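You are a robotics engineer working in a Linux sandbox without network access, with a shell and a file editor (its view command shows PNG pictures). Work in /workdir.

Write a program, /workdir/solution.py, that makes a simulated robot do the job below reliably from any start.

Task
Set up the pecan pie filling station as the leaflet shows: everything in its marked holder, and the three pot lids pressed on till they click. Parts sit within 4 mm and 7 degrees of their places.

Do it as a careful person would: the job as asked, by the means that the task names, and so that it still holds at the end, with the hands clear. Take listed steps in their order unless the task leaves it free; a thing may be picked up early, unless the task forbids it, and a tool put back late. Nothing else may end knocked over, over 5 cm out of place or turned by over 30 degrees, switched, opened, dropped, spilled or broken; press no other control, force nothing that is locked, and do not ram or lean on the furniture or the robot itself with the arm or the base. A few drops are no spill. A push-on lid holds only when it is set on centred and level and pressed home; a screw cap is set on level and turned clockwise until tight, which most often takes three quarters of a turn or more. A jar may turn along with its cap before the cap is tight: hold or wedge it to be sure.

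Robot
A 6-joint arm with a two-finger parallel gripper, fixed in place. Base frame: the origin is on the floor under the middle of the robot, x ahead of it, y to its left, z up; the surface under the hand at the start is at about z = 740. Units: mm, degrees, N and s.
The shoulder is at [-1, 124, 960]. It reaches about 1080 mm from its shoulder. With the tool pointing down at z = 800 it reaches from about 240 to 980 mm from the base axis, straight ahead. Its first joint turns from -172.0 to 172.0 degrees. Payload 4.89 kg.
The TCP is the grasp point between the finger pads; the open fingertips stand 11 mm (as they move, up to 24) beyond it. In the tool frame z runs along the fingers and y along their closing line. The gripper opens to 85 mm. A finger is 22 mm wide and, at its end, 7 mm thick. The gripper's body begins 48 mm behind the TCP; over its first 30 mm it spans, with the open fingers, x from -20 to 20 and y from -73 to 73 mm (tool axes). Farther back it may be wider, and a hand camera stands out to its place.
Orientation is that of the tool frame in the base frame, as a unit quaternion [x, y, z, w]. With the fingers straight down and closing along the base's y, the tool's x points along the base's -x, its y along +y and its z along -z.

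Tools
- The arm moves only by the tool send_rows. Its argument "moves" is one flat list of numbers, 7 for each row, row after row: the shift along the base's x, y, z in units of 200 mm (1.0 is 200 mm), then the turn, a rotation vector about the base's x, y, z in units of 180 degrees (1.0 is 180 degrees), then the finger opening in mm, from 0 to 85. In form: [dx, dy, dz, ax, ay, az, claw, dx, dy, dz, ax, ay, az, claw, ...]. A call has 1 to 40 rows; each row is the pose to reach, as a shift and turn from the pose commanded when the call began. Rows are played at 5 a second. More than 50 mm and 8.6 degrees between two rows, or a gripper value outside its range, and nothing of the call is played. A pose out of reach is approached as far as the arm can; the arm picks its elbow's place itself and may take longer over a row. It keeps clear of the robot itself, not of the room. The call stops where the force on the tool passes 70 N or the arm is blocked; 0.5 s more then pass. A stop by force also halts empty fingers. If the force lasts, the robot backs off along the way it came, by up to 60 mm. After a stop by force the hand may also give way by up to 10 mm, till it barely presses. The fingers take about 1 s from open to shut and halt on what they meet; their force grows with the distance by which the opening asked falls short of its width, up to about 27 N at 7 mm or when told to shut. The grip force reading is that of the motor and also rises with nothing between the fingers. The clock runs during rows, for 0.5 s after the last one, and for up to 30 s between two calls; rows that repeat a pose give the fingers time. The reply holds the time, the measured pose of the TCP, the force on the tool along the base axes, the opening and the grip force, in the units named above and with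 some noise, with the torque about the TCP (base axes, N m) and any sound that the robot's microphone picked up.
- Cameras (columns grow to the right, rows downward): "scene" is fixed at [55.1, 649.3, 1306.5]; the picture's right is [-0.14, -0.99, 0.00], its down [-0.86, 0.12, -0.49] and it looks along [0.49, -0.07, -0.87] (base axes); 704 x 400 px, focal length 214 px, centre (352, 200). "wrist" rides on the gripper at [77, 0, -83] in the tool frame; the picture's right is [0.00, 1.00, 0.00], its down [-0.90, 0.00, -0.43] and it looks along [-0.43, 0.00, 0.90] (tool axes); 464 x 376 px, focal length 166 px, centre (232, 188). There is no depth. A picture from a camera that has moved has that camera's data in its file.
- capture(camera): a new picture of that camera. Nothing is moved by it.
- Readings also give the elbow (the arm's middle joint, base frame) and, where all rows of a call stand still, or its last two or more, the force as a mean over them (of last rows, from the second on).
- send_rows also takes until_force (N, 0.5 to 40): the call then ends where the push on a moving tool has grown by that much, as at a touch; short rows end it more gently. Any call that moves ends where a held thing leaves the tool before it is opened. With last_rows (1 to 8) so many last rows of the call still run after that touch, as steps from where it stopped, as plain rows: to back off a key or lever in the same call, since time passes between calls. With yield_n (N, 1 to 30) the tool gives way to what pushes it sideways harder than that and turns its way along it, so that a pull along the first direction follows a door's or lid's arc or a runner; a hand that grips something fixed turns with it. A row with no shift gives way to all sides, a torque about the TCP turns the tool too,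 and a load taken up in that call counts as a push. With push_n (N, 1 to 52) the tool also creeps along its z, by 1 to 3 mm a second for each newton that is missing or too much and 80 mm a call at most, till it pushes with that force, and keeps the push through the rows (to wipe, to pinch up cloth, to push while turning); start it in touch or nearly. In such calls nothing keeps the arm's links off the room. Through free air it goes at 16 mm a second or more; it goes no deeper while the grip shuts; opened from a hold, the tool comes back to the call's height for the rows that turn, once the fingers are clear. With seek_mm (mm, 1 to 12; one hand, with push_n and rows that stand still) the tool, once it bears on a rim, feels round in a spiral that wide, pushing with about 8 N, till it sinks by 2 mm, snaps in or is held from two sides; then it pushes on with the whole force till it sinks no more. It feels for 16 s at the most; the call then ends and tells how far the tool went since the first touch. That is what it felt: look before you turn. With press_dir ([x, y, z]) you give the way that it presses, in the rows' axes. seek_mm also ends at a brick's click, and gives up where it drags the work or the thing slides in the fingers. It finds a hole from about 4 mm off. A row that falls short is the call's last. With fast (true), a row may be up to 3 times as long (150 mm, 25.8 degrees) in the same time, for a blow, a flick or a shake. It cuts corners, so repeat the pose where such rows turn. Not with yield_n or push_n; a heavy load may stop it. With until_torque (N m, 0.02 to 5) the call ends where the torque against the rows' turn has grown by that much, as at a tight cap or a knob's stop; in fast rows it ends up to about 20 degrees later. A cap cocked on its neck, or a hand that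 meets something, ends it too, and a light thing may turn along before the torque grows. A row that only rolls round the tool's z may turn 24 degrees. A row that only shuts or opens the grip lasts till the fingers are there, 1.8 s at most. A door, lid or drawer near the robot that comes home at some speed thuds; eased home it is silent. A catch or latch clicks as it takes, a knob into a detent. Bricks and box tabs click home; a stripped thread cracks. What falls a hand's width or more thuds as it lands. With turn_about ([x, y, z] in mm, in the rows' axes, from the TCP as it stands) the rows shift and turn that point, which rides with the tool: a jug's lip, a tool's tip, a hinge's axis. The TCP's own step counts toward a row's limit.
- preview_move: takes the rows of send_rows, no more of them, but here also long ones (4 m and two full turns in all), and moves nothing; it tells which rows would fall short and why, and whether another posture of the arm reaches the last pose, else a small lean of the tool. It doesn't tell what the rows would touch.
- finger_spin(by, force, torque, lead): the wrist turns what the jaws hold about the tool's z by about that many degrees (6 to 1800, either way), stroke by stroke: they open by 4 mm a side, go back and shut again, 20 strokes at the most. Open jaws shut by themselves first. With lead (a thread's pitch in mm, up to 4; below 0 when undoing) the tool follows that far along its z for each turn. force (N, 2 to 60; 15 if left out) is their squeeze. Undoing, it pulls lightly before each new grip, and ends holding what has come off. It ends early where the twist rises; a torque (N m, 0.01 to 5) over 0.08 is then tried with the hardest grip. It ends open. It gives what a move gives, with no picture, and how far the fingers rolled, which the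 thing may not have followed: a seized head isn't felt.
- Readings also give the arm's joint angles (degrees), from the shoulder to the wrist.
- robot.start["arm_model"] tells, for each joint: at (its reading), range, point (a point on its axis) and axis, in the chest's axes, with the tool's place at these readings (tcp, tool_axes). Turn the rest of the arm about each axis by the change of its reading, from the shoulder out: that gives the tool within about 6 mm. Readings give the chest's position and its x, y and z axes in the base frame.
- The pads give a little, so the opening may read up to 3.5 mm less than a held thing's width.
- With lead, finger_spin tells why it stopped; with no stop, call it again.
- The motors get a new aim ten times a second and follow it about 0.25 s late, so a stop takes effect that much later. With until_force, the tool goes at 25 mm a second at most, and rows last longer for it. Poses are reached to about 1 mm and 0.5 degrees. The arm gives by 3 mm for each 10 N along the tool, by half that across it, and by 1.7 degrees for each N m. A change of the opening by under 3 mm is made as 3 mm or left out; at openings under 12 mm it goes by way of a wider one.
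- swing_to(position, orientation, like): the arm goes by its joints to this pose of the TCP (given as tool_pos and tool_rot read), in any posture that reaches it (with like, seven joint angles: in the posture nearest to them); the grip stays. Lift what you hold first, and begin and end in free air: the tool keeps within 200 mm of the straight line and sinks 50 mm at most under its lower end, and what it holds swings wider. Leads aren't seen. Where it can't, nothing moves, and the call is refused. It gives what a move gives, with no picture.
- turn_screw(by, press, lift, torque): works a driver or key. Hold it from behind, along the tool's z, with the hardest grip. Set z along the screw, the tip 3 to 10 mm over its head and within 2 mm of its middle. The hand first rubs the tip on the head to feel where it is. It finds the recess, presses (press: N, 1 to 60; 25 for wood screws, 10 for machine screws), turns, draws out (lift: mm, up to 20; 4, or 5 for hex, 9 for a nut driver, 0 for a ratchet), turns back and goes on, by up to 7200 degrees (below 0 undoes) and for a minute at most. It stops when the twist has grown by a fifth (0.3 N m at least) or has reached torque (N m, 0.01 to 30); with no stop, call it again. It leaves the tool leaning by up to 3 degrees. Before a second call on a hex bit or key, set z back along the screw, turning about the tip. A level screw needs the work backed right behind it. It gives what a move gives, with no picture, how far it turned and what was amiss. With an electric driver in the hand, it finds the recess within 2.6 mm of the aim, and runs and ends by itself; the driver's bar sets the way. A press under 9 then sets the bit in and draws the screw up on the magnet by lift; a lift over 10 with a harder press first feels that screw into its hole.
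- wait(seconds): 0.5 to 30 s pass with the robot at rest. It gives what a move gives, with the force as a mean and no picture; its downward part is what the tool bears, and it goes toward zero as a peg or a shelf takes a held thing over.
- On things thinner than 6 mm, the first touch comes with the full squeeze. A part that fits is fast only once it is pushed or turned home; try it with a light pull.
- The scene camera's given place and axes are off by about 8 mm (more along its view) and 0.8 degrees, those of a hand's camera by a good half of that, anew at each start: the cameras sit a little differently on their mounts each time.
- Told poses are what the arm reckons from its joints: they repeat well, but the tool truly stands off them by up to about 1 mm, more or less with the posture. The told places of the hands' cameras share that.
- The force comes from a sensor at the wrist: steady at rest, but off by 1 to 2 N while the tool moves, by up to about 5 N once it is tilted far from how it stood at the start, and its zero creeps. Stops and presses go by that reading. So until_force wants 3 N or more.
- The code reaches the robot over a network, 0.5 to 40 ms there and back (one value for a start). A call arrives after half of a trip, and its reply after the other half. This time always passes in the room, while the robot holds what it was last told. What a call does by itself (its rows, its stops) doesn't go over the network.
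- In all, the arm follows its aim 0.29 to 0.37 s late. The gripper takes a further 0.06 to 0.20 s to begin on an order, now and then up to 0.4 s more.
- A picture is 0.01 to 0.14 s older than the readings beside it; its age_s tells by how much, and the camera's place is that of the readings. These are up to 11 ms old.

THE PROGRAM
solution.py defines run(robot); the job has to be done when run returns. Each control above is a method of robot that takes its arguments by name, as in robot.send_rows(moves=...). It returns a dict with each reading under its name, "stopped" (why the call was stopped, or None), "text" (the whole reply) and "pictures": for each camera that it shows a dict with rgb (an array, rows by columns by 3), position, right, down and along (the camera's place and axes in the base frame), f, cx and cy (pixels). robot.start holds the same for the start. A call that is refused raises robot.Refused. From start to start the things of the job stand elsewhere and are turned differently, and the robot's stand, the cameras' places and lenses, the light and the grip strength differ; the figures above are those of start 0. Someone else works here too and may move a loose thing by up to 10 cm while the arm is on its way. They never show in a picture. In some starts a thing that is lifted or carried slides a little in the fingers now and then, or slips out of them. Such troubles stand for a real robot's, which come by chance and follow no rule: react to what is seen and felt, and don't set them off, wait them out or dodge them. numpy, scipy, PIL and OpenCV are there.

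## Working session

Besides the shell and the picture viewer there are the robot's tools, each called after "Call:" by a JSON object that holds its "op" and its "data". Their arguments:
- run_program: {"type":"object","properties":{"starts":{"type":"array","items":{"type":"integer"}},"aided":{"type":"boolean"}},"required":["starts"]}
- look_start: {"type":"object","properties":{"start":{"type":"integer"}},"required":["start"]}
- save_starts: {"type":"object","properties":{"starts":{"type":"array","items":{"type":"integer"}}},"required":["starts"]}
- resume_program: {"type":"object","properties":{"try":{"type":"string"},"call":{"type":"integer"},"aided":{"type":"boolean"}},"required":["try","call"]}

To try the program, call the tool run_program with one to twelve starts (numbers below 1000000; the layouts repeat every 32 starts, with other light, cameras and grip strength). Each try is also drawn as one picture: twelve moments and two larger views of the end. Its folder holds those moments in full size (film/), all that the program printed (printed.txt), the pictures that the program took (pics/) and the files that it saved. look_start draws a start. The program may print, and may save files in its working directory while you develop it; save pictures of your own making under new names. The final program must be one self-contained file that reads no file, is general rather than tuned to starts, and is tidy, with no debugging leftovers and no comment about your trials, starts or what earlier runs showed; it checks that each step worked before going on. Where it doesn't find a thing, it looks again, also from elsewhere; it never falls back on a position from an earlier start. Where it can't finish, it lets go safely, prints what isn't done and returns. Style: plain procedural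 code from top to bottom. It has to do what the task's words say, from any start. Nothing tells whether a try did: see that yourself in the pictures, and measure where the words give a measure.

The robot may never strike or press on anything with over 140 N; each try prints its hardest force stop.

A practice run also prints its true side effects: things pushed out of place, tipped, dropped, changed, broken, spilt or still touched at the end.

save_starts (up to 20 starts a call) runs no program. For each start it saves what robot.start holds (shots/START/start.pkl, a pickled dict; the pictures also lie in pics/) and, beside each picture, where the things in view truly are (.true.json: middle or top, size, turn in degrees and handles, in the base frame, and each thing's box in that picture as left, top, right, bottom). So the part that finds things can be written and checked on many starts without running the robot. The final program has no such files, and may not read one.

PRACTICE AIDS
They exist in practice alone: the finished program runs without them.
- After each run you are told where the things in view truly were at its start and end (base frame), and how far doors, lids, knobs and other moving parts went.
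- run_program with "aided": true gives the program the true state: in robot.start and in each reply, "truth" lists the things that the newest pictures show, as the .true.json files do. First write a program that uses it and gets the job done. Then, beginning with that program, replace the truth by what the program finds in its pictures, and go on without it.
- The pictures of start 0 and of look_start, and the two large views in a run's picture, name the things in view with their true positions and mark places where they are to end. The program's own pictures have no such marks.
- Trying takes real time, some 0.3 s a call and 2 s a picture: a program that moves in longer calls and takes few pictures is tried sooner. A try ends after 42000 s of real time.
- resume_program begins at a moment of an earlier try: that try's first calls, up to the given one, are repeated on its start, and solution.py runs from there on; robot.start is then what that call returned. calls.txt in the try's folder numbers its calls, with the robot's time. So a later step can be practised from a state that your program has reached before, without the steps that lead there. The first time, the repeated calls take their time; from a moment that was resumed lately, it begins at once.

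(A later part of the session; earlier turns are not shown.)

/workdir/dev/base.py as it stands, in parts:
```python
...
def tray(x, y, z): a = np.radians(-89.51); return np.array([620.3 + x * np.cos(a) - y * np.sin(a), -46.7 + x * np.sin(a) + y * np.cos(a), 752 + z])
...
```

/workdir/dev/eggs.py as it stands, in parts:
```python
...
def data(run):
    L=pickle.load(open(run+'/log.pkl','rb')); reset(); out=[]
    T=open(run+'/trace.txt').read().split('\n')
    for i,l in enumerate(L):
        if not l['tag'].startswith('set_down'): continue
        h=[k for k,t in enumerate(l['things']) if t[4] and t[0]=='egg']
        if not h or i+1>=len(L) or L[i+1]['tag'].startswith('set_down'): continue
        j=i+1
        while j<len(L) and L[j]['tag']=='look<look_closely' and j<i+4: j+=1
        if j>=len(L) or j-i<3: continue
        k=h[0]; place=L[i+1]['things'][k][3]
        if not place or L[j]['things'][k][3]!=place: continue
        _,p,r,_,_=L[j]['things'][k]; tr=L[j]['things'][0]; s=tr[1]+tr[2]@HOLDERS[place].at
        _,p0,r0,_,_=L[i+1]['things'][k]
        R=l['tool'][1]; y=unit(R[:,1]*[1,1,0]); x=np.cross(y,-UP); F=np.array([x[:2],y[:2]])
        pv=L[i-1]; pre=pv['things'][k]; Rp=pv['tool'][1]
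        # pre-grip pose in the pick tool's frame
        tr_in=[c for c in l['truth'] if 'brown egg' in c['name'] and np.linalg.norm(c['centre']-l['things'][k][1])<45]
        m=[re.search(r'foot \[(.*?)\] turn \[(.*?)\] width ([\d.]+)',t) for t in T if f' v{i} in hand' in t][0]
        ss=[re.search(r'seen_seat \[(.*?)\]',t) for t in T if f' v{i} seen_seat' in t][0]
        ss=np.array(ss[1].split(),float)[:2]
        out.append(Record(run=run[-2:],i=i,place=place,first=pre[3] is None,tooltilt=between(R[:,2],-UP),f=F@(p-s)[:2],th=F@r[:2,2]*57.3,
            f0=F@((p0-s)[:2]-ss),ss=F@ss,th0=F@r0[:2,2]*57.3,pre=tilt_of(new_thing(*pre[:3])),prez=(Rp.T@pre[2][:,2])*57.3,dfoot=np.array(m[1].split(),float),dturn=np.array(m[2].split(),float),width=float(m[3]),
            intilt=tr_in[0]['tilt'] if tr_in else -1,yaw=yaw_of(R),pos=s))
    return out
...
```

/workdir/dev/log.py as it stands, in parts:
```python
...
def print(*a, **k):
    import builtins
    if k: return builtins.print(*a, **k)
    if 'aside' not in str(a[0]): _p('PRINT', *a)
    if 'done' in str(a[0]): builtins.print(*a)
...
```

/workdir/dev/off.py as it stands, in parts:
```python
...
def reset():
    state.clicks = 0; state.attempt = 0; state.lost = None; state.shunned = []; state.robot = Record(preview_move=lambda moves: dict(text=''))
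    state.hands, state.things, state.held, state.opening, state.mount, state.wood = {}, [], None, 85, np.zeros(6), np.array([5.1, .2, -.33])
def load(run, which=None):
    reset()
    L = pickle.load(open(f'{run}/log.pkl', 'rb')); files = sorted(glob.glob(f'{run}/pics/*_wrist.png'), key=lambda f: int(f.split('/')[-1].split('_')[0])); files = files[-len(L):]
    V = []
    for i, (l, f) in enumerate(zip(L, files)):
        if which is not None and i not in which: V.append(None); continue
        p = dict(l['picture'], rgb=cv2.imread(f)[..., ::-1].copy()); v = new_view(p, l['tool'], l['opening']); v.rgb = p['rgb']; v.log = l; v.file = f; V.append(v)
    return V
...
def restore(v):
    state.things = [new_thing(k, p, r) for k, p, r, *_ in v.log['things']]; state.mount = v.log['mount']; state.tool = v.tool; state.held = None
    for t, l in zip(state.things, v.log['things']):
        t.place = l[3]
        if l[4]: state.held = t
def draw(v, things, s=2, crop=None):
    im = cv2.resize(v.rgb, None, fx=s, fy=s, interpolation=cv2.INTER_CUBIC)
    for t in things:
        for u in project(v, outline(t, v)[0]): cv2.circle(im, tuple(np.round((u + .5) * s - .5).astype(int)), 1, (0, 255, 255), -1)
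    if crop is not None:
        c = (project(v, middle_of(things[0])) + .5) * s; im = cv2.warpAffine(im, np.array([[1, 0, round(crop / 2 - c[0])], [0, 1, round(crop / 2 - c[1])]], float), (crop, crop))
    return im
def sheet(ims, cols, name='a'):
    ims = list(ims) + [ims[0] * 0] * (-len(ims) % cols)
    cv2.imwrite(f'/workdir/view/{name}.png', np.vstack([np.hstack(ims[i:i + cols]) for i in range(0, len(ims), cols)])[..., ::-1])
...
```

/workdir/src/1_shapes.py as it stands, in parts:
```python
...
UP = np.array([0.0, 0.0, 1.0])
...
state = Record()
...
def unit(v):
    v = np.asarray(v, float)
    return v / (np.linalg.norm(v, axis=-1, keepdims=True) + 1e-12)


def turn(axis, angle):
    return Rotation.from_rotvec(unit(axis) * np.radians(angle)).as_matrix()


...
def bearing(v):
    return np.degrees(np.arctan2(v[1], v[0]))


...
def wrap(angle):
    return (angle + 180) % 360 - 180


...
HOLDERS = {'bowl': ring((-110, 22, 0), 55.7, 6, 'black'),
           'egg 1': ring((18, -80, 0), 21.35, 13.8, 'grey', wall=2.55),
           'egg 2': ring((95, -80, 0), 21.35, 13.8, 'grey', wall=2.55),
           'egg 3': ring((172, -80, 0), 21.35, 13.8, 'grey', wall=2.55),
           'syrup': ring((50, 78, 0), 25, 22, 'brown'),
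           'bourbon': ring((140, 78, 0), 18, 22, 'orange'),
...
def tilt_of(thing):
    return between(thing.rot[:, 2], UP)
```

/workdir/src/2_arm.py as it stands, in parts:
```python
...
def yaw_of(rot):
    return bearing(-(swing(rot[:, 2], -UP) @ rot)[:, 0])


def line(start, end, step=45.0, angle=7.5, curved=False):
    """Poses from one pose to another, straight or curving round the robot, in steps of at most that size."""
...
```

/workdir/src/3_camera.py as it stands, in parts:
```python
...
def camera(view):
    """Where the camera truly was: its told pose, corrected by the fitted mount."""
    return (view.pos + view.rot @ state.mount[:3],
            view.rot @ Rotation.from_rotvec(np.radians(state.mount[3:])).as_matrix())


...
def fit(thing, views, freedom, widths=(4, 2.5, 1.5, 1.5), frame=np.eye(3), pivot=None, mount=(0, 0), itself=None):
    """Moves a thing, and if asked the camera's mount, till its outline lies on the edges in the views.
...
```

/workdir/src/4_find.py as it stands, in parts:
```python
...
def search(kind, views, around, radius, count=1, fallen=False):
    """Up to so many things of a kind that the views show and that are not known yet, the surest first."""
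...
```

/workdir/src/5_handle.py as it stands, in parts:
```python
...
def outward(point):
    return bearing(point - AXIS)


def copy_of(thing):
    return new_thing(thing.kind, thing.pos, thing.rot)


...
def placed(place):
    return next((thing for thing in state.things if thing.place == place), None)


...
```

```bash
cd /workdir; cat > dev/expa.py <<'E'
exec(open('/workdir/dev/off.py').read())
import re
np.set_printoptions(formatter=dict(float=lambda v:f'{v:5.1f}'))
def rows(runs):
    out=[]
    for run in runs:
        for r in pickle.load(open(run+'/exp.pkl','rb')):
            R=r['tool'][1]; y=unit(R[:,1]*[1,1,0]); x=np.cross(y,-UP); F=np.array([x[:2],y[:2]]); s=r['seat']
            m=re.search(r'tilt (\d+)',r['truth'])
            out.append(Record(run=run[-2:],n=r['n'],v=r['variant'],sgn=r['sgn'],yaw=yaw_of(R),F=F,f=F@(r['post'][0]-s)[:2],th=F@r['post'][1][:2,2]*57.3,f0=F@(r['rel'][0]-s)[:2],z0=(r['rel'][0]-s)[2],th0=F@r['rel'][1][:2,2]*57.3,
              pf=F@(r['pre'][0]-s)[:2],pth=F@r['pre'][1][:2,2]*57.3,dy=r['dy'],w=r['w'],true=int(m[1]) if m else -1,k=len(r['tries']),
              aegg=F@r['a_egg'][:2],acup=F@r['a_cup'][0][:2],atray=F@r['a_tray'][0][:2],hegg=F@r['h_egg'][:2],hz=r['h_egg'][2],hcup=F@r['h_cup'][0][:2],htray=F@r['h_tray'][0][:2],r=r))
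    return out
if __name__=='__main__':
    D=rows(sys.argv[1:])
    for v in range(max(d.v for d in D)+1):
        E=[d for d in D if d.v==v]; f=np.array([d.f for d in E]); t=np.array([d.true for d in E])
        print(v,len(E),'mean f',f.mean(0),'mad',(1.48*np.median(abs(f-np.median(f,0)),0)).round(2).tolist(),'|f|<.55: %.2f'%(np.hypot(*f.T)<.55).mean(),'tilts',np.bincount(t[t>=0]).tolist(),'k',np.mean([d.k for d in E]))
    for d in D:
        if d.run in ('66','56'): print(d.run,d.n,d.v,f'{d.yaw:4.0f} pth',d.pth,'f0',d.f0,f'z{d.z0:4.1f}','th0',d.th0,'-> f',d.f,'th',d.th,d.true,'| aegg',d.aegg,'acup',d.acup,'hegg',d.hegg,'hcup',d.hcup,'htray',d.htray)
E
python3 dev/expa.py runs/025_*
```

```text
0 48 mean f [  0.5  -0.2] mad [0.61, 0.46] |f|<.55: 0.31 tilts [0, 2, 1, 2, 3, 2, 10, 11, 6, 7, 0, 0, 1, 1, 0, 0, 1, 0, 0, 0, 0, 0, 0, 0, 1] k 0.0
1 48 mean f [  0.2  -0.3] mad [0.54, 0.82] |f|<.55: 0.29 tilts [0, 0, 1, 1, 0, 3, 7, 10, 12, 8, 4, 1, 1] k 5.020833333333333
2 48 mean f [  0.0  -0.4] mad [0.65, 0.59] |f|<.55: 0.35 tilts [0, 0, 0, 0, 2, 5, 5, 16, 7, 5, 6, 0, 0, 0, 0, 1, 0, 0, 0, 0, 1] k 5.458333333333333
3 48 mean f [  0.2  -0.6] mad [0.47, 0.75] |f|<.55: 0.10 tilts [0, 1, 0, 1, 0, 0, 4, 13, 11, 9, 5, 3, 1] k 6.916666666666667
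56 0 0    1 pth [ -6.7   3.8] f0 [  0.2   0.2] z-0.3 th0 [ -0.1   2.2] -> f [  1.0  -0.7] th [ -6.0   5.5] 9 | aegg [  0.5   0.2] acup [ -2.2   0.0] hegg [  0.8   0.1] hcup [ -0.2   0.5] htray [ -0.2   0.2]
56 1 1   -0 pth [ -6.0   5.6] f0 [  0.2   0.1] z 0.6 th0 [ -0.2   2.5] -> f [  0.6  -1.1] th [ -2.7   8.1] 9 | aegg [  0.4   0.2] acup [ -2.4   0.1] hegg [  1.0   0.1] hcup [ -0.3   0.3] htray [ -0.2   0.1]
56 2 2    0 pth [ -2.7   8.0] f0 [ -0.1   0.4] z 0.7 th0 [  0.2   4.3] -> f [  0.2   0.6] th [ -1.0   3.4] 5 | aegg [  0.4   0.5] acup [ -0.5   0.3] hegg [  0.6   0.1] hcup [ -0.4   0.6] htray [ -0.4   0.3]
56 3 3   -0 pth [ -1.0   3.4] f0 [ -0.2  -0.0] z 0.9 th0 [  0.0  -0.1] -> f [  0.0  -1.6] th [ -1.1   9.2] 10 | aegg [  0.5   0.3] acup [ -0.6   0.4] hegg [  1.0   0.1] hcup [ -0.1   0.2] htray [ -0.1   0.1]
56 4 0    0 pth [ -1.2   9.2] f0 [  0.2  -0.4] z 1.4 th0 [ -0.2  -2.8] -> f [ -3.1  -0.9] th [ 12.3   0.6] 13 | aegg [  0.5   0.1] acup [ -0.2  -0.0] hegg [  0.5   0.1] hcup [ -0.1   0.1] htray [ -0.3   0.2]
56 5 1    1 pth [ 12.3   0.7] f0 [  0.2  -0.3] z 0.8 th0 [  0.5  -2.2] -> f [ -0.2  -0.9] th [  2.9   6.3] 8 | aegg [  0.5   0.3] acup [ -0.2   0.1] hegg [  0.8   0.1] hcup [  0.1  -0.0] htray [ -0.1   0.2]
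56 6 2    0 pth [  2.9   6.3] f0 [  0.2   0.2] z 1.7 th0 [ -0.1  -4.8] -> f [ -4.0  -0.1] th [ 13.1   3.6] 15 | aegg [  0.4   0.4] acup [ -0.0  -0.0] hegg [  0.3   0.1] hcup [  0.2   0.0] htray [ -0.0   0.1]
56 7 3    1 pth [ 13.1   3.7] f0 [  0.2   0.1] z 0.7 th0 [ -0.4   0.3] -> f [ -0.0  -0.9] th [ -4.2   5.3] 8 | aegg [  0.5   0.0] acup [ -0.2   0.1] hegg [  1.1   0.0] hcup [ -0.2   0.1] htray [ -0.1   0.1]
56 8 0    0 pth [ -4.2   5.3] f0 [ -0.3   0.3] z 0.1 th0 [ -0.3   2.6] -> f [ -0.1  -0.2] th [ -3.3   4.2] 6 | aegg [  0.8   0.3] acup [ -2.1   0.0] hegg [  0.7   0.0] hcup [ -0.1   0.3] htray [ -0.3   0.1]
56 9 1   -0 pth [ -3.2   4.2] f0 [ -0.1   0.2] z 0.6 th0 [  0.1   2.1] -> f [  0.6  -0.7] th [ -3.6   6.7] 8 | aegg [  0.3   0.0] acup [ -2.7   0.7] hegg [  1.0   0.1] hcup [ -0.5   0.2] htray [ -0.5   0.1]
56 10 2   -1 pth [ -3.5   6.8] f0 [ -0.0   0.0] z 0.9 th0 [ -0.1   4.5] -> f [  0.0  -0.4] th [ -2.5   5.9] 7 | aegg [  0.3   0.3] acup [ -1.1   0.0] hegg [  0.5   0.0] hcup [ -0.2   0.1] htray [ -0.2   0.0]
56 11 3   -0 pth [ -2.6   5.9] f0 [  0.1   0.2] z 0.6 th0 [  0.3   0.3] -> f [  0.1  -0.6] th [ -4.6   4.7] 7 | aegg [  0.3   0.3] acup [ -1.3   0.4] hegg [  0.9   0.0] hcup [  0.1   0.2] htray [ -0.0   0.2]
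56 12 0   -0 pth [ -4.6   4.7] f0 [ -0.2  -0.0] z 1.0 th0 [ -0.2  -3.0] -> f [ -0.7  -1.1] th [  4.5   6.5] 9 | aegg [  0.4   0.2] acup [ -2.9   0.4] hegg [  0.9   0.1] hcup [ -0.2   0.1] htray [ -0.2   0.1]
56 13 1    1 pth [  4.4   6.6] f0 [  0.0  -0.3] z 1.6 th0 [  0.4  -2.7] -> f [  0.4   0.3] th [ -2.6   3.8] 5 | aegg [  0.5   0.3] acup [  0.0   0.1] hegg [  0.7   0.0] hcup [  0.0  -0.2] htray [ -0.2  -0.1]
56 14 2    0 pth [ -2.5   3.8] f0 [  0.1  -0.4] z 2.4 th0 [ -0.2  -4.5] -> f [ -5.2   3.1] th [ 14.6 -13.1] 20 | aegg [  0.2  -0.0] acup [ -0.8  -0.1] hegg [  0.4   0.1] hcup [ -0.1  -0.1] htray [ -0.3   0.0]
56 15 3   -2 pth [ 14.0 -13.7] f0 [ -0.2  -0.5] z 1.2 th0 [  0.5   0.0] -> f [ -0.4  -2.2] th [ -1.1  10.0] 11 | aegg [  0.8  -0.5] acup [ -0.1  -0.1] hegg [  1.0   0.0] hcup [ -0.5  -0.0] htray [ -0.4  -0.1]
56 16 0   90 pth [-10.0  -1.5] f0 [  0.2   0.1] z 0.2 th0 [ -0.2   2.1] -> f [ -0.4  -0.4] th [  1.8   6.1] 6 | aegg [  0.0  -0.3] acup [ -0.7  -0.3] hegg [ -0.0  -0.1] hcup [ -0.5  -0.3] htray [ -0.4  -0.0]
56 17 1   91 pth [  1.8   6.1] f0 [ -0.2  -0.1] z 0.8 th0 [ -0.0   2.3] -> f [  0.3   1.4] th [ -2.9  -7.9] 9 | aegg [  0.5  -0.1] acup [ -0.5  -0.1] hegg [  0.4   0.1] hcup [ -0.5  -0.6] htray [ -0.5  -0.2]
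56 18 2   91 pth [ -2.9  -7.9] f0 [  0.1   0.2] z 1.0 th0 [  0.2   4.8] -> f [ -1.1  -0.6] th [  4.1   6.8] 7 | aegg [  0.3  -0.6] acup [ -0.8  -0.4] hegg [  0.1  -0.1] hcup [ -0.3  -0.3] htray [ -0.4   0.0]
56 19 3   90 pth [  4.1   6.7] f0 [ -0.2   0.1] z 0.9 th0 [ -0.3   0.0] -> f [ -0.1  -0.3] th [ -5.1   0.3] 7 | aegg [  0.2  -0.1] acup [ -0.6  -0.2] hegg [  0.4   0.0] hcup [ -0.5  -0.5] htray [ -0.4  -0.1]
56 20 0   90 pth [ -5.1   0.3] f0 [ -0.1  -0.5] z-0.2 th0 [  0.0  -3.0] -> f [  0.8  -0.1] th [ -7.1  -1.9] 9 | aegg [  0.2  -0.3] acup [ -0.6  -0.4] hegg [  1.2   0.1] hcup [ -0.4  -0.5] htray [ -0.3  -0.2]
56 21 1   90 pth [ -7.1  -1.9] f0 [  0.1   0.1] z 0.8 th0 [  0.3  -2.1] -> f [  0.9   2.1] th [ -4.7  -9.6] 12 | aegg [  0.4  -0.2] acup [ -0.5  -0.3] hegg [  0.6   0.1] hcup [ -0.6  -0.6] htray [ -0.5  -0.3]
56 22 2   90 pth [ -4.8  -9.6] f0 [  0.1   0.4] z 0.8 th0 [  0.1  -4.3] -> f [ -0.3   0.3] th [ -2.0  -5.7] 7 | aegg [  0.3  -0.4] acup [ -0.7  -0.3] hegg [  0.1   0.1] hcup [ -0.9  -0.5] htray [ -0.5  -0.1]
56 23 3   91 pth [ -1.9  -5.7] f0 [  0.1   0.2] z 0.9 th0 [  0.1  -0.2] -> f [  0.8   2.5] th [ -4.2 -10.6] 12 | aegg [  0.4  -0.3] acup [ -0.6  -0.5] hegg [  0.1   0.1] hcup [ -0.6  -0.5] htray [ -0.6  -0.2]
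56 24 0   90 pth [ -4.3 -10.6] f0 [  0.1   0.5] z 0.4 th0 [  0.3   2.3] -> f [  0.6   1.1] th [ -4.6  -7.0] 9 | aegg [  0.4  -0.4] acup [ -0.8  -0.2] hegg [  0.2   0.0] hcup [ -0.3  -0.3] htray [ -0.3  -0.0]
56 25 1   90 pth [ -4.6  -7.0] f0 [ -0.3   0.3] z 1.0 th0 [ -0.1   3.0] -> f [ -0.3  -0.1] th [ -1.0   4.8] 5 | aegg [  0.2  -0.3] acup [ -0.8  -0.4] hegg [  0.2  -0.1] hcup [ -0.6  -0.4] htray [ -0.6  -0.0]
56 26 2   91 pth [ -1.0   4.8] f0 [ -0.7  -0.2] z 1.2 th0 [  0.2   4.8] -> f [ -1.1  -0.7] th [  4.5   7.3] 8 | aegg [  0.3  -0.5] acup [ -0.6  -0.4] hegg [  0.1  -0.1] hcup [ -0.7  -0.4] htray [ -0.6  -0.0]
56 27 3   90 pth [  4.6   7.3] f0 [  0.0   0.0] z 0.6 th0 [  0.1  -0.1] -> f [  0.1  -1.0] th [  1.3   7.4] 7 | aegg [  0.2  -0.2] acup [ -0.6  -0.2] hegg [  0.4   0.0] hcup [ -0.6  -0.4] htray [ -0.5   0.0]
56 28 0   91 pth [  1.2   7.4] f0 [ -0.1  -0.4] z 0.1 th0 [  0.5  -2.6] -> f [ -0.2   0.4] th [  0.1  -6.2] 7 | aegg [  0.3   0.0] acup [ -0.8  -0.2] hegg [  0.1   0.1] hcup [ -0.5  -0.6] htray [ -0.4  -0.3]
56 29 1   90 pth [  0.0  -6.2] f0 [ -0.1  -0.0] z 0.8 th0 [  0.2  -2.0] -> f [  0.6   2.1] th [ -4.4  -9.3] 11 | aegg [  0.3  -0.3] acup [ -0.7  -0.5] hegg [  0.4   0.1] hcup [ -0.5  -0.3] htray [ -0.4  -0.1]
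56 30 2   89 pth [ -4.5  -9.3] f0 [ -0.2  -0.3] z 0.7 th0 [  0.0  -4.1] -> f [  0.0  -1.0] th [ -2.4  -2.9] 5 | aegg [  0.5  -0.5] acup [ -0.7  -0.4] hegg [  0.1  -0.0] hcup [ -0.3  -0.6] htray [ -0.3  -0.3]
56 31 3   90 pth [ -2.3  -3.0] f0 [ -0.0   0.1] z 0.8 th0 [  0.5   0.4] -> f [ -0.3  -0.7] th [  1.1   6.7] 7 | aegg [  0.1  -0.2] acup [ -0.8  -0.4] hegg [  0.2   0.0] hcup [ -0.6  -0.4] htray [ -0.5  -0.0]
66 0 0    0 pth [-11.4   0.3] f0 [  0.3   0.9] z-0.4 th0 [  0.5   2.0] -> f [  2.6   0.0] th [-11.7  -0.6] 12 | aegg [ -0.1  -0.1] acup [ -0.9   0.1] hegg [  0.3   0.1] hcup [ -0.1   0.2] htray [ -0.1  -0.1]
66 1 1    1 pth [-11.7  -0.7] f0 [  0.1  -0.1] z 0.9 th0 [ -0.4   2.3] -> f [  0.1  -0.3] th [ -5.4   1.5] 7 | aegg [  0.0  -0.3] acup [ -0.6  -0.0] hegg [  0.3   0.1] hcup [ -0.5   0.2] htray [ -0.4  -0.1]
66 2 2    0 pth [ -5.4   1.6] f0 [  0.3  -0.2] z 0.6 th0 [ -0.3   4.0] -> f [  0.9  -0.6] th [ -4.4   5.7] 8 | aegg [ -0.0   0.1] acup [ -2.9   0.3] hegg [  0.0   0.1] hcup [ -0.6   0.1] htray [ -0.4  -0.2]
66 3 3   -0 pth [ -4.4   5.7] f0 [  0.0  -0.2] z 1.1 th0 [ -0.4   0.1] -> f [  0.5  -0.4] th [ -5.6  -2.1] 6 | aegg [ -0.0  -0.2] acup [ -2.8  -0.1] hegg [  0.2   0.1] hcup [ -0.2   0.2] htray [ -0.2  -0.2]
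66 4 0   -0 pth [ -5.6  -2.1] f0 [  0.2  -0.3] z-0.5 th0 [ -0.3  -2.1] -> f [  0.8  -0.7] th [ -6.2  -1.3] 7 | aegg [  0.0   0.0] acup [ -0.7   0.4] hegg [  0.5   0.1] hcup [ -0.3  -0.0] htray [ -0.4  -0.1]
66 5 1    0 pth [ -6.2  -1.3] f0 [  0.1  -0.2] z 0.7 th0 [ -0.3  -2.9] -> f [  0.1  -0.3] th [ -1.9  -4.8] 6 | aegg [  0.0  -0.1] acup [ -2.7  -0.4] hegg [  0.3   0.1] hcup [ -0.3  -0.0] htray [ -0.3  -0.1]
66 6 2    1 pth [ -1.8  -4.8] f0 [ -0.2  -0.3] z 1.0 th0 [  0.1  -4.7] -> f [ -0.0  -0.3] th [ -1.0  -5.1] 5 | aegg [  0.0  -0.1] acup [ -0.3   0.3] hegg [  0.3   0.0] hcup [ -0.4   0.1] htray [ -0.4   0.2]
66 7 3    1 pth [ -1.0  -5.1] f0 [ -0.1   0.0] z 0.5 th0 [ -0.5   0.2] -> f [  1.1  -0.5] th [ -7.2  -1.0] 8 | aegg [  0.1  -0.1] acup [ -0.3   0.2] hegg [  0.2   0.1] hcup [ -0.6   0.3] htray [ -0.4  -0.1]
66 8 0    1 pth [ -7.2  -1.0] f0 [  0.3   0.1] z-0.5 th0 [ -0.0   1.8] -> f [  0.7  -0.2] th [ -3.7   5.3] 7 | aegg [  0.3   0.0] acup [ -2.4  -0.3] hegg [ -0.2   0.1] hcup [ -0.5  -0.2] htray [ -0.4  -0.3]
66 9 1    0 pth [ -3.6   5.4] f0 [  0.1   0.5] z 1.2 th0 [  0.1   2.7] -> f [  0.5   0.1] th [ -6.3   0.5] 7 | aegg [ -0.1   0.1] acup [ -0.4   0.1] hegg [ -0.3   0.0] hcup [ -0.6   0.1] htray [ -0.5  -0.3]
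66 10 2    0 pth [ -6.3   0.5] f0 [ -0.1   0.4] z 0.6 th0 [  0.2   4.9] -> f [  0.5   0.1] th [ -3.4   4.5] 6 | aegg [  0.0  -0.2] acup [ -2.7   0.1] hegg [ -0.0   0.0] hcup [ -0.5   0.3] htray [ -0.3   0.0]
66 11 3    0 pth [ -3.4   4.5] f0 [ -0.1   0.2] z 0.5 th0 [ -0.4  -0.2] -> f [  0.6  -0.1] th [ -5.7  -2.8] 7 | aegg [ -0.1   0.2] acup [ -0.4   0.1] hegg [  0.0   0.1] hcup [ -0.5  -0.1] htray [ -0.3  -0.3]
66 12 0    0 pth [ -5.7  -2.8] f0 [ -0.0   0.2] z-0.1 th0 [ -0.3  -2.1] -> f [  1.3   0.1] th [ -7.8  -2.4] 9 | aegg [ -0.1  -0.1] acup [ -0.6   0.1] hegg [ -0.2   0.0] hcup [ -0.6  -0.1] htray [ -0.5  -0.1]
66 13 1    0 pth [ -7.8  -2.4] f0 [  0.0  -0.4] z 1.0 th0 [ -0.2  -2.6] -> f [  0.9  -0.5] th [ -6.9  -1.2] 7 | aegg [  0.2  -0.2] acup [ -0.6   0.1] hegg [ -0.3   0.1] hcup [ -0.6   0.2] htray [ -0.6  -0.3]
66 14 2    0 pth [ -6.9  -1.1] f0 [ -0.4  -0.2] z 0.8 th0 [ -0.2  -4.1] -> f [  0.5  -0.2] th [ -5.4  -2.8] 7 | aegg [  0.1   0.0] acup [ -2.7  -0.2] hegg [  0.4   0.1] hcup [ -0.3   0.3] htray [ -0.3   0.0]
66 15 3    0 pth [ -5.4  -2.8] f0 [ -0.3   0.3] z 1.1 th0 [ -0.3  -0.2] -> f [  1.6  -0.7] th [ -8.7   1.0] 9 | aegg [  0.1  -0.2] acup [ -0.7   0.3] hegg [ -0.3   0.1] hcup [ -0.5   0.1] htray [ -0.3  -0.3]
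66 16 0   90 pth [ -1.0  -8.7] f0 [  0.2   0.1] z 0.1 th0 [  0.2   2.5] -> f [  0.6   1.0] th [ -5.9  -4.4] 8 | aegg [  0.3  -0.5] acup [ -0.5  -0.7] hegg [  0.2  -0.1] hcup [ -0.2  -0.2] htray [ -0.1   0.2]
66 17 1   90 pth [ -5.9  -4.4] f0 [ -0.1   0.3] z 0.8 th0 [  0.0   2.3] -> f [  0.2   0.7] th [ -5.0  -4.0] 7 | aegg [  0.3  -0.3] acup [ -0.1  -0.4] hegg [  0.6  -0.1] hcup [ -0.1  -0.4] htray [  0.0  -0.1]
66 18 2   90 pth [ -5.0  -4.0] f0 [ -0.0   0.1] z 0.6 th0 [  0.0   3.8] -> f [ -0.4   0.1] th [  5.3  -2.9] 7 | aegg [  0.3  -0.3] acup [ -0.2  -0.4] hegg [  0.6  -0.1] hcup [  0.1  -0.2] htray [  0.1   0.1]
66 19 3   91 pth [  5.3  -2.8] f0 [  0.2   0.3] z 0.2 th0 [  0.2  -0.1] -> f [ -0.2   1.7] th [  0.6  -9.1] 10 | aegg [  0.5  -0.5] acup [ -0.1  -0.5] hegg [  0.5  -0.0] hcup [ -0.2  -0.1] htray [  0.0   0.3]
66 20 0   90 pth [  0.5  -9.1] f0 [ -0.1  -0.1] z-0.3 th0 [  0.2  -2.2] -> f [  0.1   1.5] th [  0.1  -8.6] 9 | aegg [  0.5  -0.4] acup [ -0.3  -0.4] hegg [  0.6  -0.1] hcup [ -0.2  -0.4] htray [ -0.1  -0.1]
66 21 1   90 pth [ -0.1  -8.6] f0 [ -0.2  -0.2] z 0.9 th0 [ -0.2  -3.0] -> f [ -0.0   0.4] th [ -2.8  -4.8] 6 | aegg [  0.4  -0.3] acup [ -0.2  -0.4] hegg [  0.4  -0.0] hcup [ -0.3  -0.5] htray [ -0.2  -0.2]
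66 22 2   90 pth [ -2.8  -4.8] f0 [  0.2  -0.0] z 1.3 th0 [ -0.1  -4.7] -> f [  0.6   0.6] th [ -2.2  -6.4] 7 | aegg [  0.6  -0.1] acup [ -0.2  -0.2] hegg [  0.7  -0.1] hcup [ -0.0  -0.4] htray [  0.2   0.1]
66 23 3   90 pth [ -2.2  -6.4] f0 [ -0.0   0.2] z 0.5 th0 [ -0.1  -0.2] -> f [  0.1   0.4] th [ -5.5  -3.0] 7 | aegg [  0.5  -0.3] acup [ -0.2  -0.4] hegg [  0.4  -0.1] hcup [ -0.3  -0.5] htray [ -0.1  -0.1]
66 24 0   90 pth [ -5.5  -3.0] f0 [ -0.1   0.3] z 0.0 th0 [  0.2   1.9] -> f [  0.4   0.8] th [ -5.5  -4.1] 7 | aegg [  0.3   0.1] acup [ -0.3  -0.1] hegg [  0.9  -0.1] hcup [  0.0  -0.2] htray [  0.1   0.1]
66 25 1   90 pth [ -5.4  -4.2] f0 [  0.0   0.2] z 0.6 th0 [  0.4   3.0] -> f [  0.6   0.4] th [ -6.5  -2.7] 7 | aegg [  0.4  -0.2] acup [ -0.0  -0.4] hegg [  0.7  -0.1] hcup [ -0.2  -0.1] htray [ -0.0   0.2]
66 26 2   90 pth [ -6.5  -2.7] f0 [ -0.2   0.2] z 1.0 th0 [ -0.0   4.6] -> f [ -0.1   0.1] th [  4.4  -2.9] 6 | aegg [  0.3  -0.4] acup [ -0.3  -0.5] hegg [  0.7  -0.1] hcup [  0.0  -0.3] htray [  0.1  -0.0]
66 27 3   90 pth [  4.4  -2.9] f0 [  0.2   0.1] z 0.7 th0 [ -0.5   0.5] -> f [  0.2   1.1] th [ -4.2  -5.4] 7 | aegg [  0.5  -0.3] acup [ -0.2  -0.3] hegg [  0.5  -0.0] hcup [ -0.1  -0.4] htray [  0.0  -0.0]
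66 28 0   90 pth [ -4.3  -5.3] f0 [  0.0  -0.5] z 0.2 th0 [  0.5  -2.3] -> f [  0.3   0.7] th [ -0.9  -6.7] 7 | aegg [  0.4  -0.3] acup [ -0.2  -0.4] hegg [  0.7  -0.1] hcup [ -0.2  -0.4] htray [  0.0  -0.0]
66 29 1   90 pth [ -0.9  -6.7] f0 [ -0.1  -0.2] z 0.8 th0 [ -0.4  -2.5] -> f [ -0.1   0.1] th [ -4.7   0.6] 5 | aegg [  0.3  -0.2] acup [ -0.3  -0.3] hegg [  0.1  -0.1] hcup [ -0.2  -0.4] htray [ -0.0  -0.0]
66 30 2   90 pth [ -4.7   0.5] f0 [  0.1  -0.4] z 1.4 th0 [  0.4  -4.5] -> f [  0.1   0.3] th [ -5.5  -2.7] 7 | aegg [  0.4  -0.1] acup [  0.0  -0.4] hegg [  0.8  -0.1] hcup [ -0.1  -0.4] htray [  0.2   0.0]
66 31 3   90 pth [ -5.5  -2.7] f0 [ -0.3   0.1] z 0.9 th0 [  0.3   0.1] -> f [  0.1   0.8] th [ -4.9  -4.1] 7 | aegg [  0.3  -0.1] acup [ -0.2  -0.3] hegg [  0.6  -0.1] hcup [ -0.4  -0.5] htray [ -0.1  -0.0]
```

```bash
cd /workdir && cat > /tmp/r2.py <<'E'
__name__='x'
exec(open('/workdir/dev/expa.py').read())
from scipy.optimize import least_squares
np.set_printoptions(formatter=dict(float=lambda v:f'{v:5.2f}'))
D=rows(sorted(glob.glob('runs/025_*')))
for run in sorted({d.run for d in D}):
    E=[d for d in D if d.run==run and d.true>=0]
    th=np.array([d.F.T@d.th for d in E]); f=np.array([d.F.T@d.f for d in E]); t=np.array([d.true for d in E]); c=f+th/57.3*20.5
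    r=least_squares(lambda b: np.hypot(*(th+b).T)-t,[0,0]); 
    k=np.hypot(*th.T)>4
    q=least_squares(lambda b: np.hypot(*(c[k]-b[:2]).T)-b[2],[0,0,1.8],loss='soft_l1',f_scale=.2)
    print(run,'out %4.0f'%outward(E[0].r['seat']),'mean th',th.mean(0),'mean f',f.mean(0),'true-meas %.2f'%(t-np.hypot(*th.T)).mean(),'b',r.x,'sd %.2f'%r.fun.std(),'circle',q.x,'sd %.2f'%q.fun.std(), 'z %.2f'%np.mean([d.r['post'][0][2]-d.r['seat'][2] for d in E]),
      'htray',np.mean([d.F.T@d.htray for d in E],0),'hcup',np.mean([d.F.T@d.hcup for d in E],0))
def reg(name,y,X,names):
    X=np.array(X,float); y=np.array(y); w=np.ones(len(y))
    for _ in range(10):
        c=np.linalg.lstsq(X*w[:,None],y*w,rcond=None)[0]; r=y-X@c; w=1/np.sqrt(1+(r/.6)**2)
    se=1.48*np.median(abs(r))*np.sqrt(np.diag(np.linalg.inv(X.T@X)))
    print(name,'mad0 %.2f mad %.2f'%(1.48*np.median(abs(y)),1.48*np.median(abs(r))),' '.join(f'{n}={a:.2f}±{b:.2f}' for n,a,b in zip(names,c,se)))
for a in (0,1):
  for vs in ((0,),(1,2,3)):
    E=[d for d in D if d.v in vs]
    reg(f'f{a} {vs}',[d.f[a] for d in E],[[1,d.f0[a],d.pth[a],d.th0[a],d.hegg[a],d.hcup[a],d.aegg[a],d.F[a,0],d.F[a,1]] for d in E],'1 f0 pth th0 hegg hcup aegg bx by'.split())
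print({tuple(t['size']) for s in range(32) for t in json.load(open(f'shots/{s}/pics/000_scene.true.json'))['things'] if 'brown egg' in t['name']})
print({tuple(t['size']) for s in range(32) for t in json.load(open(f'shots/{s}/pics/000_scene.true.json'))['things'] if 'whisk' in t['name']})
E
python3 /tmp/r2.py
```

```text
47 out   54 mean th [-1.50  2.28] mean f [ 0.27 -0.13] true-meas 0.57 b [-0.76  0.50] sd 0.39 circle [ 0.09 -0.08  1.97] sd 0.12 z -0.64 htray [ 0.18  0.03] hcup [ 0.17  0.06]
51 out   56 mean th [-0.93  3.49] mean f [ 0.31 -0.37] true-meas 0.72 b [-0.42  1.06] sd 0.36 circle [ 0.24 -0.14  1.93] sd 0.10 z -0.66 htray [-0.06 -0.19] hcup [-0.16 -0.23]
56 out   -8 mean th [ 0.22  3.01] mean f [ 0.17 -0.25] true-meas 0.66 b [-0.01  1.13] sd 0.47 circle [ 0.01  0.03  1.71] sd 0.14 z -0.61 htray [ 0.17  0.27] hcup [ 0.31  0.33]
66 out   42 mean th [ 5.08  1.20] mean f [-0.73 -0.22] true-meas 0.52 b [ 0.64  0.03] sd 0.36 circle [-0.37 -0.12  2.04] sd 0.11 z -0.56 htray [ 0.18 -0.08] hcup [ 0.39  0.13]
74 out   34 mean th [-1.02  3.47] mean f [ 0.06 -0.59] true-meas 0.45 b [-0.48  0.74] sd 0.39 circle [ 0.13 -0.19  1.85] sd 0.20 z -0.60 htray [-0.19 -0.41] hcup [-0.01 -0.30]
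76 out   39 mean th [ 0.22  4.97] mean f [-0.32 -0.91] true-meas 0.24 b [-0.55  0.29] sd 0.33 circle [ 0.11 -0.14  1.88] sd 0.22 z -0.67 htray [-0.17 -0.32] hcup [-0.00 -0.07]
f0 (0,) mad0 0.58 mad 0.20 1=-10.21±4.41 f0=1.44±0.17 pth=-0.03±0.01 th0=-0.09±0.13 hegg=0.41±0.09 hcup=-0.14±0.13 aegg=-0.26±0.18 bx=-10.26±4.41 by=-10.26±4.46
f0 (1, 2, 3) mad0 0.54 mad 0.46 1=-4.92±3.08 f0=0.79±0.15 pth=-0.03±0.01 th0=-0.04±0.13 hegg=0.26±0.13 hcup=-0.09±0.15 aegg=-0.20±0.25 bx=-5.00±3.07 by=-4.99±3.11
f1 (0,) mad0 0.65 mad 0.27 1=-9.62±5.90 f0=0.66±0.18 pth=-0.03±0.01 th0=-0.02±0.02 hegg=-4.16±0.67 hcup=-0.62±0.22 aegg=-0.35±0.28 bx=-9.61±5.93 by=9.54±5.86
f1 (1, 2, 3) mad0 0.99 mad 0.64 1=8.40±4.11 f0=1.13±0.20 pth=-0.03±0.01 th0=-0.04±0.02 hegg=-1.97±0.87 hcup=-0.27±0.26 aegg=0.54±0.32 bx=8.68±4.14 by=-8.92±4.09
{(43.0, 43.0, 57.0)}
{(52.0, 52.0, 227.0)}
```

```bash
cd /workdir && cat > /tmp/r3.py <<'E'
__name__='x'
exec(open('/workdir/dev/expa.py').read())
from scipy.optimize import least_squares
np.set_printoptions(formatter=dict(float=lambda v:f'{v:5.2f}'))
D=[d for d in rows(sorted(glob.glob('runs/025_*'))) if d.true>=0]
runs=sorted({d.run for d in D}); idx=np.array([runs.index(d.run) for d in D])
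th=np.array([d.F.T@d.th for d in D]); t=np.array([d.true for d in D])
for name,fn,n in [('scale',lambda p: np.hypot(*(p[0]*th).T),1),('add',lambda p: np.hypot(*th.T)+p[0],1),('bias',lambda p: np.hypot(*(th+p.reshape(-1,2)[idx]).T),12),('both',lambda p: np.hypot(*(p[0]*th+p[1:].reshape(-1,2)[idx]).T),13)]:
    r=least_squares(lambda p: fn(p)-t,np.r_[1,np.zeros(n-1)]); print(name,r.x,'sd %.3f'%np.sqrt((r.fun**2).mean()))
for lo,hi in ((0,3),(3,5),(5,6),(6,7),(7,8),(8,10),(10,30)):
    k=(np.hypot(*th.T)>=lo)&(np.hypot(*th.T)<hi); print(lo,hi,k.sum(),(t-np.hypot(*th.T))[k].mean().round(2),(t-np.hypot(*th.T))[k].std().round(2))
# pictures
ims=[]
for run in ('runs/025_start56','runs/025_start47'):
    L=pickle.load(open(run+'/log.pkl','rb')); ii=[i for i,l in enumerate(L) if l['tag'].startswith('run')]
    i=ii[7]; V=load(run,range(i-1,i+5)); 
    for j in range(i-1,i+4):
        v=V[j]; restore(V[i+4] if j>i else v); state.tool=v.tool; e=[t for t in state.things if t.kind=='egg' and abs(t.pos[2]-752)<12 and np.linalg.norm(t.pos-state.things[0].pos)<170 and tilt_of(t)<30][0]
        ims.append(draw(v,[e],2,360))
sheet(ims,5)
E
python3 /tmp/r3.py
```

```text
scale [ 1.07] sd 0.531
add [ 0.53] sd 0.531
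bias [-0.76  0.50 -0.42  1.06 -0.01  1.13  0.64  0.03 -0.48  0.74 -0.55  0.29] sd 0.406
both [ 1.04 -0.57  0.32 -0.33  0.83  0.12  0.81  0.35 -0.01 -0.33  0.48 -0.50  0.04] sd 0.367
0 3 8 0.05 0.54
3 5 16 0.32 0.73
5 6 24 0.61 0.5
6 7 57 0.55 0.44
7 8 30 0.52 0.54
8 10 45 0.56 0.52
10 30 12 0.74 0.43
```

View /workdir/view/a.png

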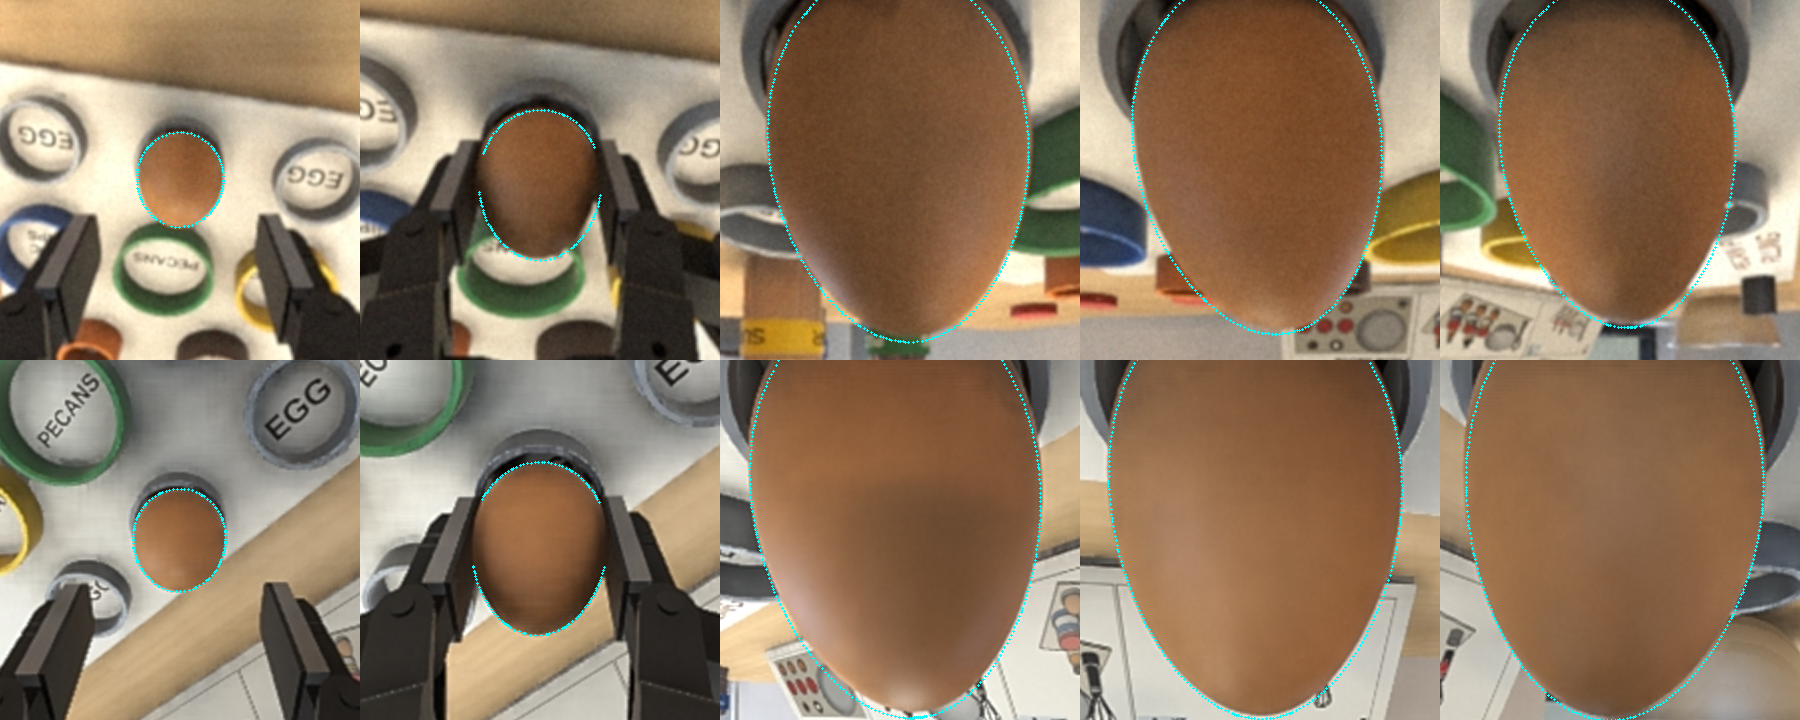

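```bash
cd /workdir && cat > /tmp/r4.py <<'E'
exec(open('/workdir/dev/off.py').read())
np.set_printoptions(formatter=dict(float=lambda v:f'{v:5.2f}'))
def one(run):
    L=pickle.load(open(run+'/log.pkl','rb')); ii=[i for i,l in enumerate(L) if l['tag'].startswith('run')][1::2]
    out=[[],[],[]]; ex=[[],[],[]]; txt=''
    for i in ii[:30:4]:
        V=load(run,range(i+1,i+5))
        for k in range(3):
            v=V[i+1+k]; restore(V[i+4]); state.tool=v.tool; state.tray=state.things[0]
            e=placed('egg 2'); t=copy_of(state.tray); d=unit((e.pos-camera(v)[0])*[1,1,0]); fr=np.column_stack([d,np.cross(UP,d),UP])
            q=fit(t,[v],[1,1,1,1,1,1],(5,3,2,1.5,1.5),fr,e.pos,itself=state.tray)
            S=t.rot@state.tray.rot.T
            out[k].append(np.r_[(t.pos+S@(e.pos-state.tray.pos)-e.pos)@fr, Rotation.from_matrix(S).as_rotvec(degrees=True)@fr, q[0], q[1]/1000, wrap(bearing(d)-outward(e.pos))/100])
    for k in range(3): txt+=f'{run} {k} {np.median(out[k],0)} sd {np.std(out[k],0)[:6]}\n'
    return txt+f'mount {state.mount}'
from multiprocessing import Pool
with Pool(2) as p:
    for r in p.imap(one, sorted(glob.glob('runs/025_*'))): print(r)
E
python3 /tmp/r4.py
```

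```text
runs/025_start47 0 [-0.05  0.14 -0.42 -0.34  0.21 -0.03  0.83  0.31 -0.59] sd [ 0.10  0.14  0.12  0.03  0.03  0.03]
runs/025_start47 1 [ 0.07 -0.45 -0.22  0.40  0.86  0.34  0.90  0.24 -0.03] sd [ 0.16  0.28  0.04  0.14  0.12  0.19]
runs/025_start47 2 [-0.67 -0.11 -0.29  0.15  0.09 -0.10  0.91  0.28  0.52] sd [ 0.16  0.13  0.16  0.08  0.07  0.07]
mount [ 3.04 -2.47 12.20  0.61  0.28  0.25]
runs/025_start51 0 [-0.20 -0.14 -0.53 -0.23  0.01 -0.04  0.85  0.47 -0.54] sd [ 0.12  0.17  0.20  0.02  0.03  0.03]
runs/025_start51 1 [-0.47 -0.23 -0.28 -0.02  0.35 -0.08  0.94  0.33  0.00] sd [ 0.05  0.10  0.15  0.05  0.03  0.11]
runs/025_start51 2 [-0.26 -0.22 -0.38  0.03  0.01 -0.07  0.95  0.35  0.55] sd [ 0.18  0.18  0.12  0.04  0.02  0.05]
mount [-0.33  3.98 -2.18 -0.14  0.25  0.12]
runs/025_start56 0 [-0.79 -0.15 -0.06 -0.11  0.01 -0.10  0.81  0.50 -0.57] sd [ 0.05  0.08  0.19  0.02  0.04  0.01]
runs/025_start56 1 [-0.29  0.05 -0.13  0.23  0.05  0.08  0.79  0.75 -0.03] sd [ 0.19  0.11  0.29  0.02  0.04  0.03]
runs/025_start56 2 [-0.16  0.08 -0.06  0.19  0.10  0.06  0.64  0.65  0.61] sd [ 0.17  0.23  0.18  0.03  0.04  0.02]
mount [ 2.83  2.11  2.52  0.12 -0.04  0.18]
runs/025_start66 0 [-0.46  0.17  0.04 -0.09 -0.01 -0.08  0.88  0.46 -0.53] sd [ 0.07  0.10  0.10  0.02  0.03  0.03]
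runs/025_start66 1 [-0.16 -0.30 -0.15  0.21  0.11  0.14  0.86  0.70  0.02] sd [ 0.11  0.08  0.15  0.02  0.03  0.03]
runs/025_start66 2 [-0.75 -0.18 -0.13  0.15 -0.10  0.09  0.78  0.71  0.57] sd [ 0.11  0.15  0.15  0.02  0.01  0.02]
mount [-1.00  4.75  5.19 -0.05  0.13  0.23]
runs/025_start74 0 [-0.50 -0.47 -0.32 -0.06 -0.00 -0.06  0.88  0.52 -0.60] sd [ 0.10  0.13  0.24  0.01  0.02  0.03]
runs/025_start74 1 [-0.85 -0.46 -0.08  0.14 -0.13  0.08  0.83  0.78  0.01] sd [ 0.18  0.18  0.25  0.04  0.04  0.03]
runs/025_start74 2 [-1.01 -0.07 -0.08  0.09 -0.16  0.05  0.79  0.75  0.52] sd [ 0.21  0.12  0.18  0.04  0.06  0.02]
mount [ 5.47 -0.11 -4.33 -0.15  0.02 -0.51]
runs/025_start76 0 [ 0.08 -0.07 -0.28 -0.33 -0.07 -0.14  0.87  0.48 -0.51] sd [ 0.27  0.17  0.08  0.03  0.04  0.03]
runs/025_start76 1 [ 0.16 -0.43 -0.38 -0.00 -0.03  0.04  0.84  0.75  0.03] sd [ 0.19  0.27  0.16  0.04  0.03  0.10]
runs/025_start76 2 [ 0.03 -0.55 -0.29  0.10 -0.12 -0.02  0.76  0.78  0.58] sd [ 0.15  0.23  0.10  0.01  0.03  0.04]
mount [-4.51 -6.62 -5.53  0.30 -0.21 -0.26]
```

```bash
cd /workdir && cat > dev/eggframe.py <<'E'
exec(open('/workdir/dev/off.py').read())
def states(run):
    L=pickle.load(open(run+'/log.pkl','rb')); out=[]; reset()
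    for i,l in enumerate(L[:-1]):
        if l['tag']!='look<look_closely' or l['opening']>30: continue
        n=L[i+1]
        for k,(a,b) in enumerate(zip(l['things'],n['things'])):
            if a[0]=='egg' and a[3] and b[3]==a[3] and not np.allclose(a[2],b[2]) and not b[4]:
                _,p,r,place,_=b; tr=n['things'][0]; s=tr[1]+tr[2]@HOLDERS[place].at
                c=[x for x in l['truth'] or [] if 'brown egg' in x['name'] and np.hypot(*(x['centre']-p)[:2])<15]
                if c: out.append(Record(run=run,place=place,f=(p-s)[:2],th=r[:2,2]*57.3,c=(p+20.5*r[:,2]-s)[:2],z=(p+20.5*r[:,2]-s)[2],yaw=c[0]['yaw'],true=c[0]['tilt'],t=l['time']))
    return out
if __name__=='__main__':
    D=[o for r in sys.argv[1:] for o in states(r)]; print(len(D)); pickle.dump(D,open('/tmp/states.pkl','wb'))
    from scipy.optimize import least_squares
    rot=lambda d,v: turn(UP,-d.yaw)[:2,:2]@v
    th=np.array([rot(d,d.th) for d in D]); t=np.array([d.true for d in D]); f=np.array([rot(d,d.f) for d in D]); c=np.array([rot(d,d.c) for d in D])
    r=least_squares(lambda p: np.hypot(*(p[2]*th+p[:2]).T)-t,[0,0,1]); print('egg frame',r.x,r.fun.std())
    tb=np.array([d.th for d in D]); r=least_squares(lambda p: np.hypot(*(p[2]*tb+p[:2]).T)-t,[0,0,1]); print('base frame',r.x,r.fun.std())
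    ims=[]
    for P,sc,rings in ((th,22,(5,7,10)),(c,100,(1,2)),(tb,22,(5,7,10))):
        im=np.full((600,600,3),255,np.uint8)
        for q in rings: cv2.circle(im,(300,300),int(q*sc),(200,200,200),1)
        cv2.line(im,(0,300),(600,300),(200,200,200)); cv2.line(im,(300,0),(300,600),(200,200,200))
        for p,d in zip(P,D): cv2.circle(im,(int(300+sc*p[0]),int(300-sc*p[1])),3,(200,0,0) if '025' in d.run else (0,0,200),-1)
        ims.append(im)
    sheet(ims,3)
E
python3 dev/eggframe.py runs/024_start{56,66,67,71,72,74,75,76} runs/025_*
```

```text
352
egg frame [-0.2  -0.59  1.02] 0.49310761355314303
base frame [-0.16  0.31  1.04] 0.569932822917686
```

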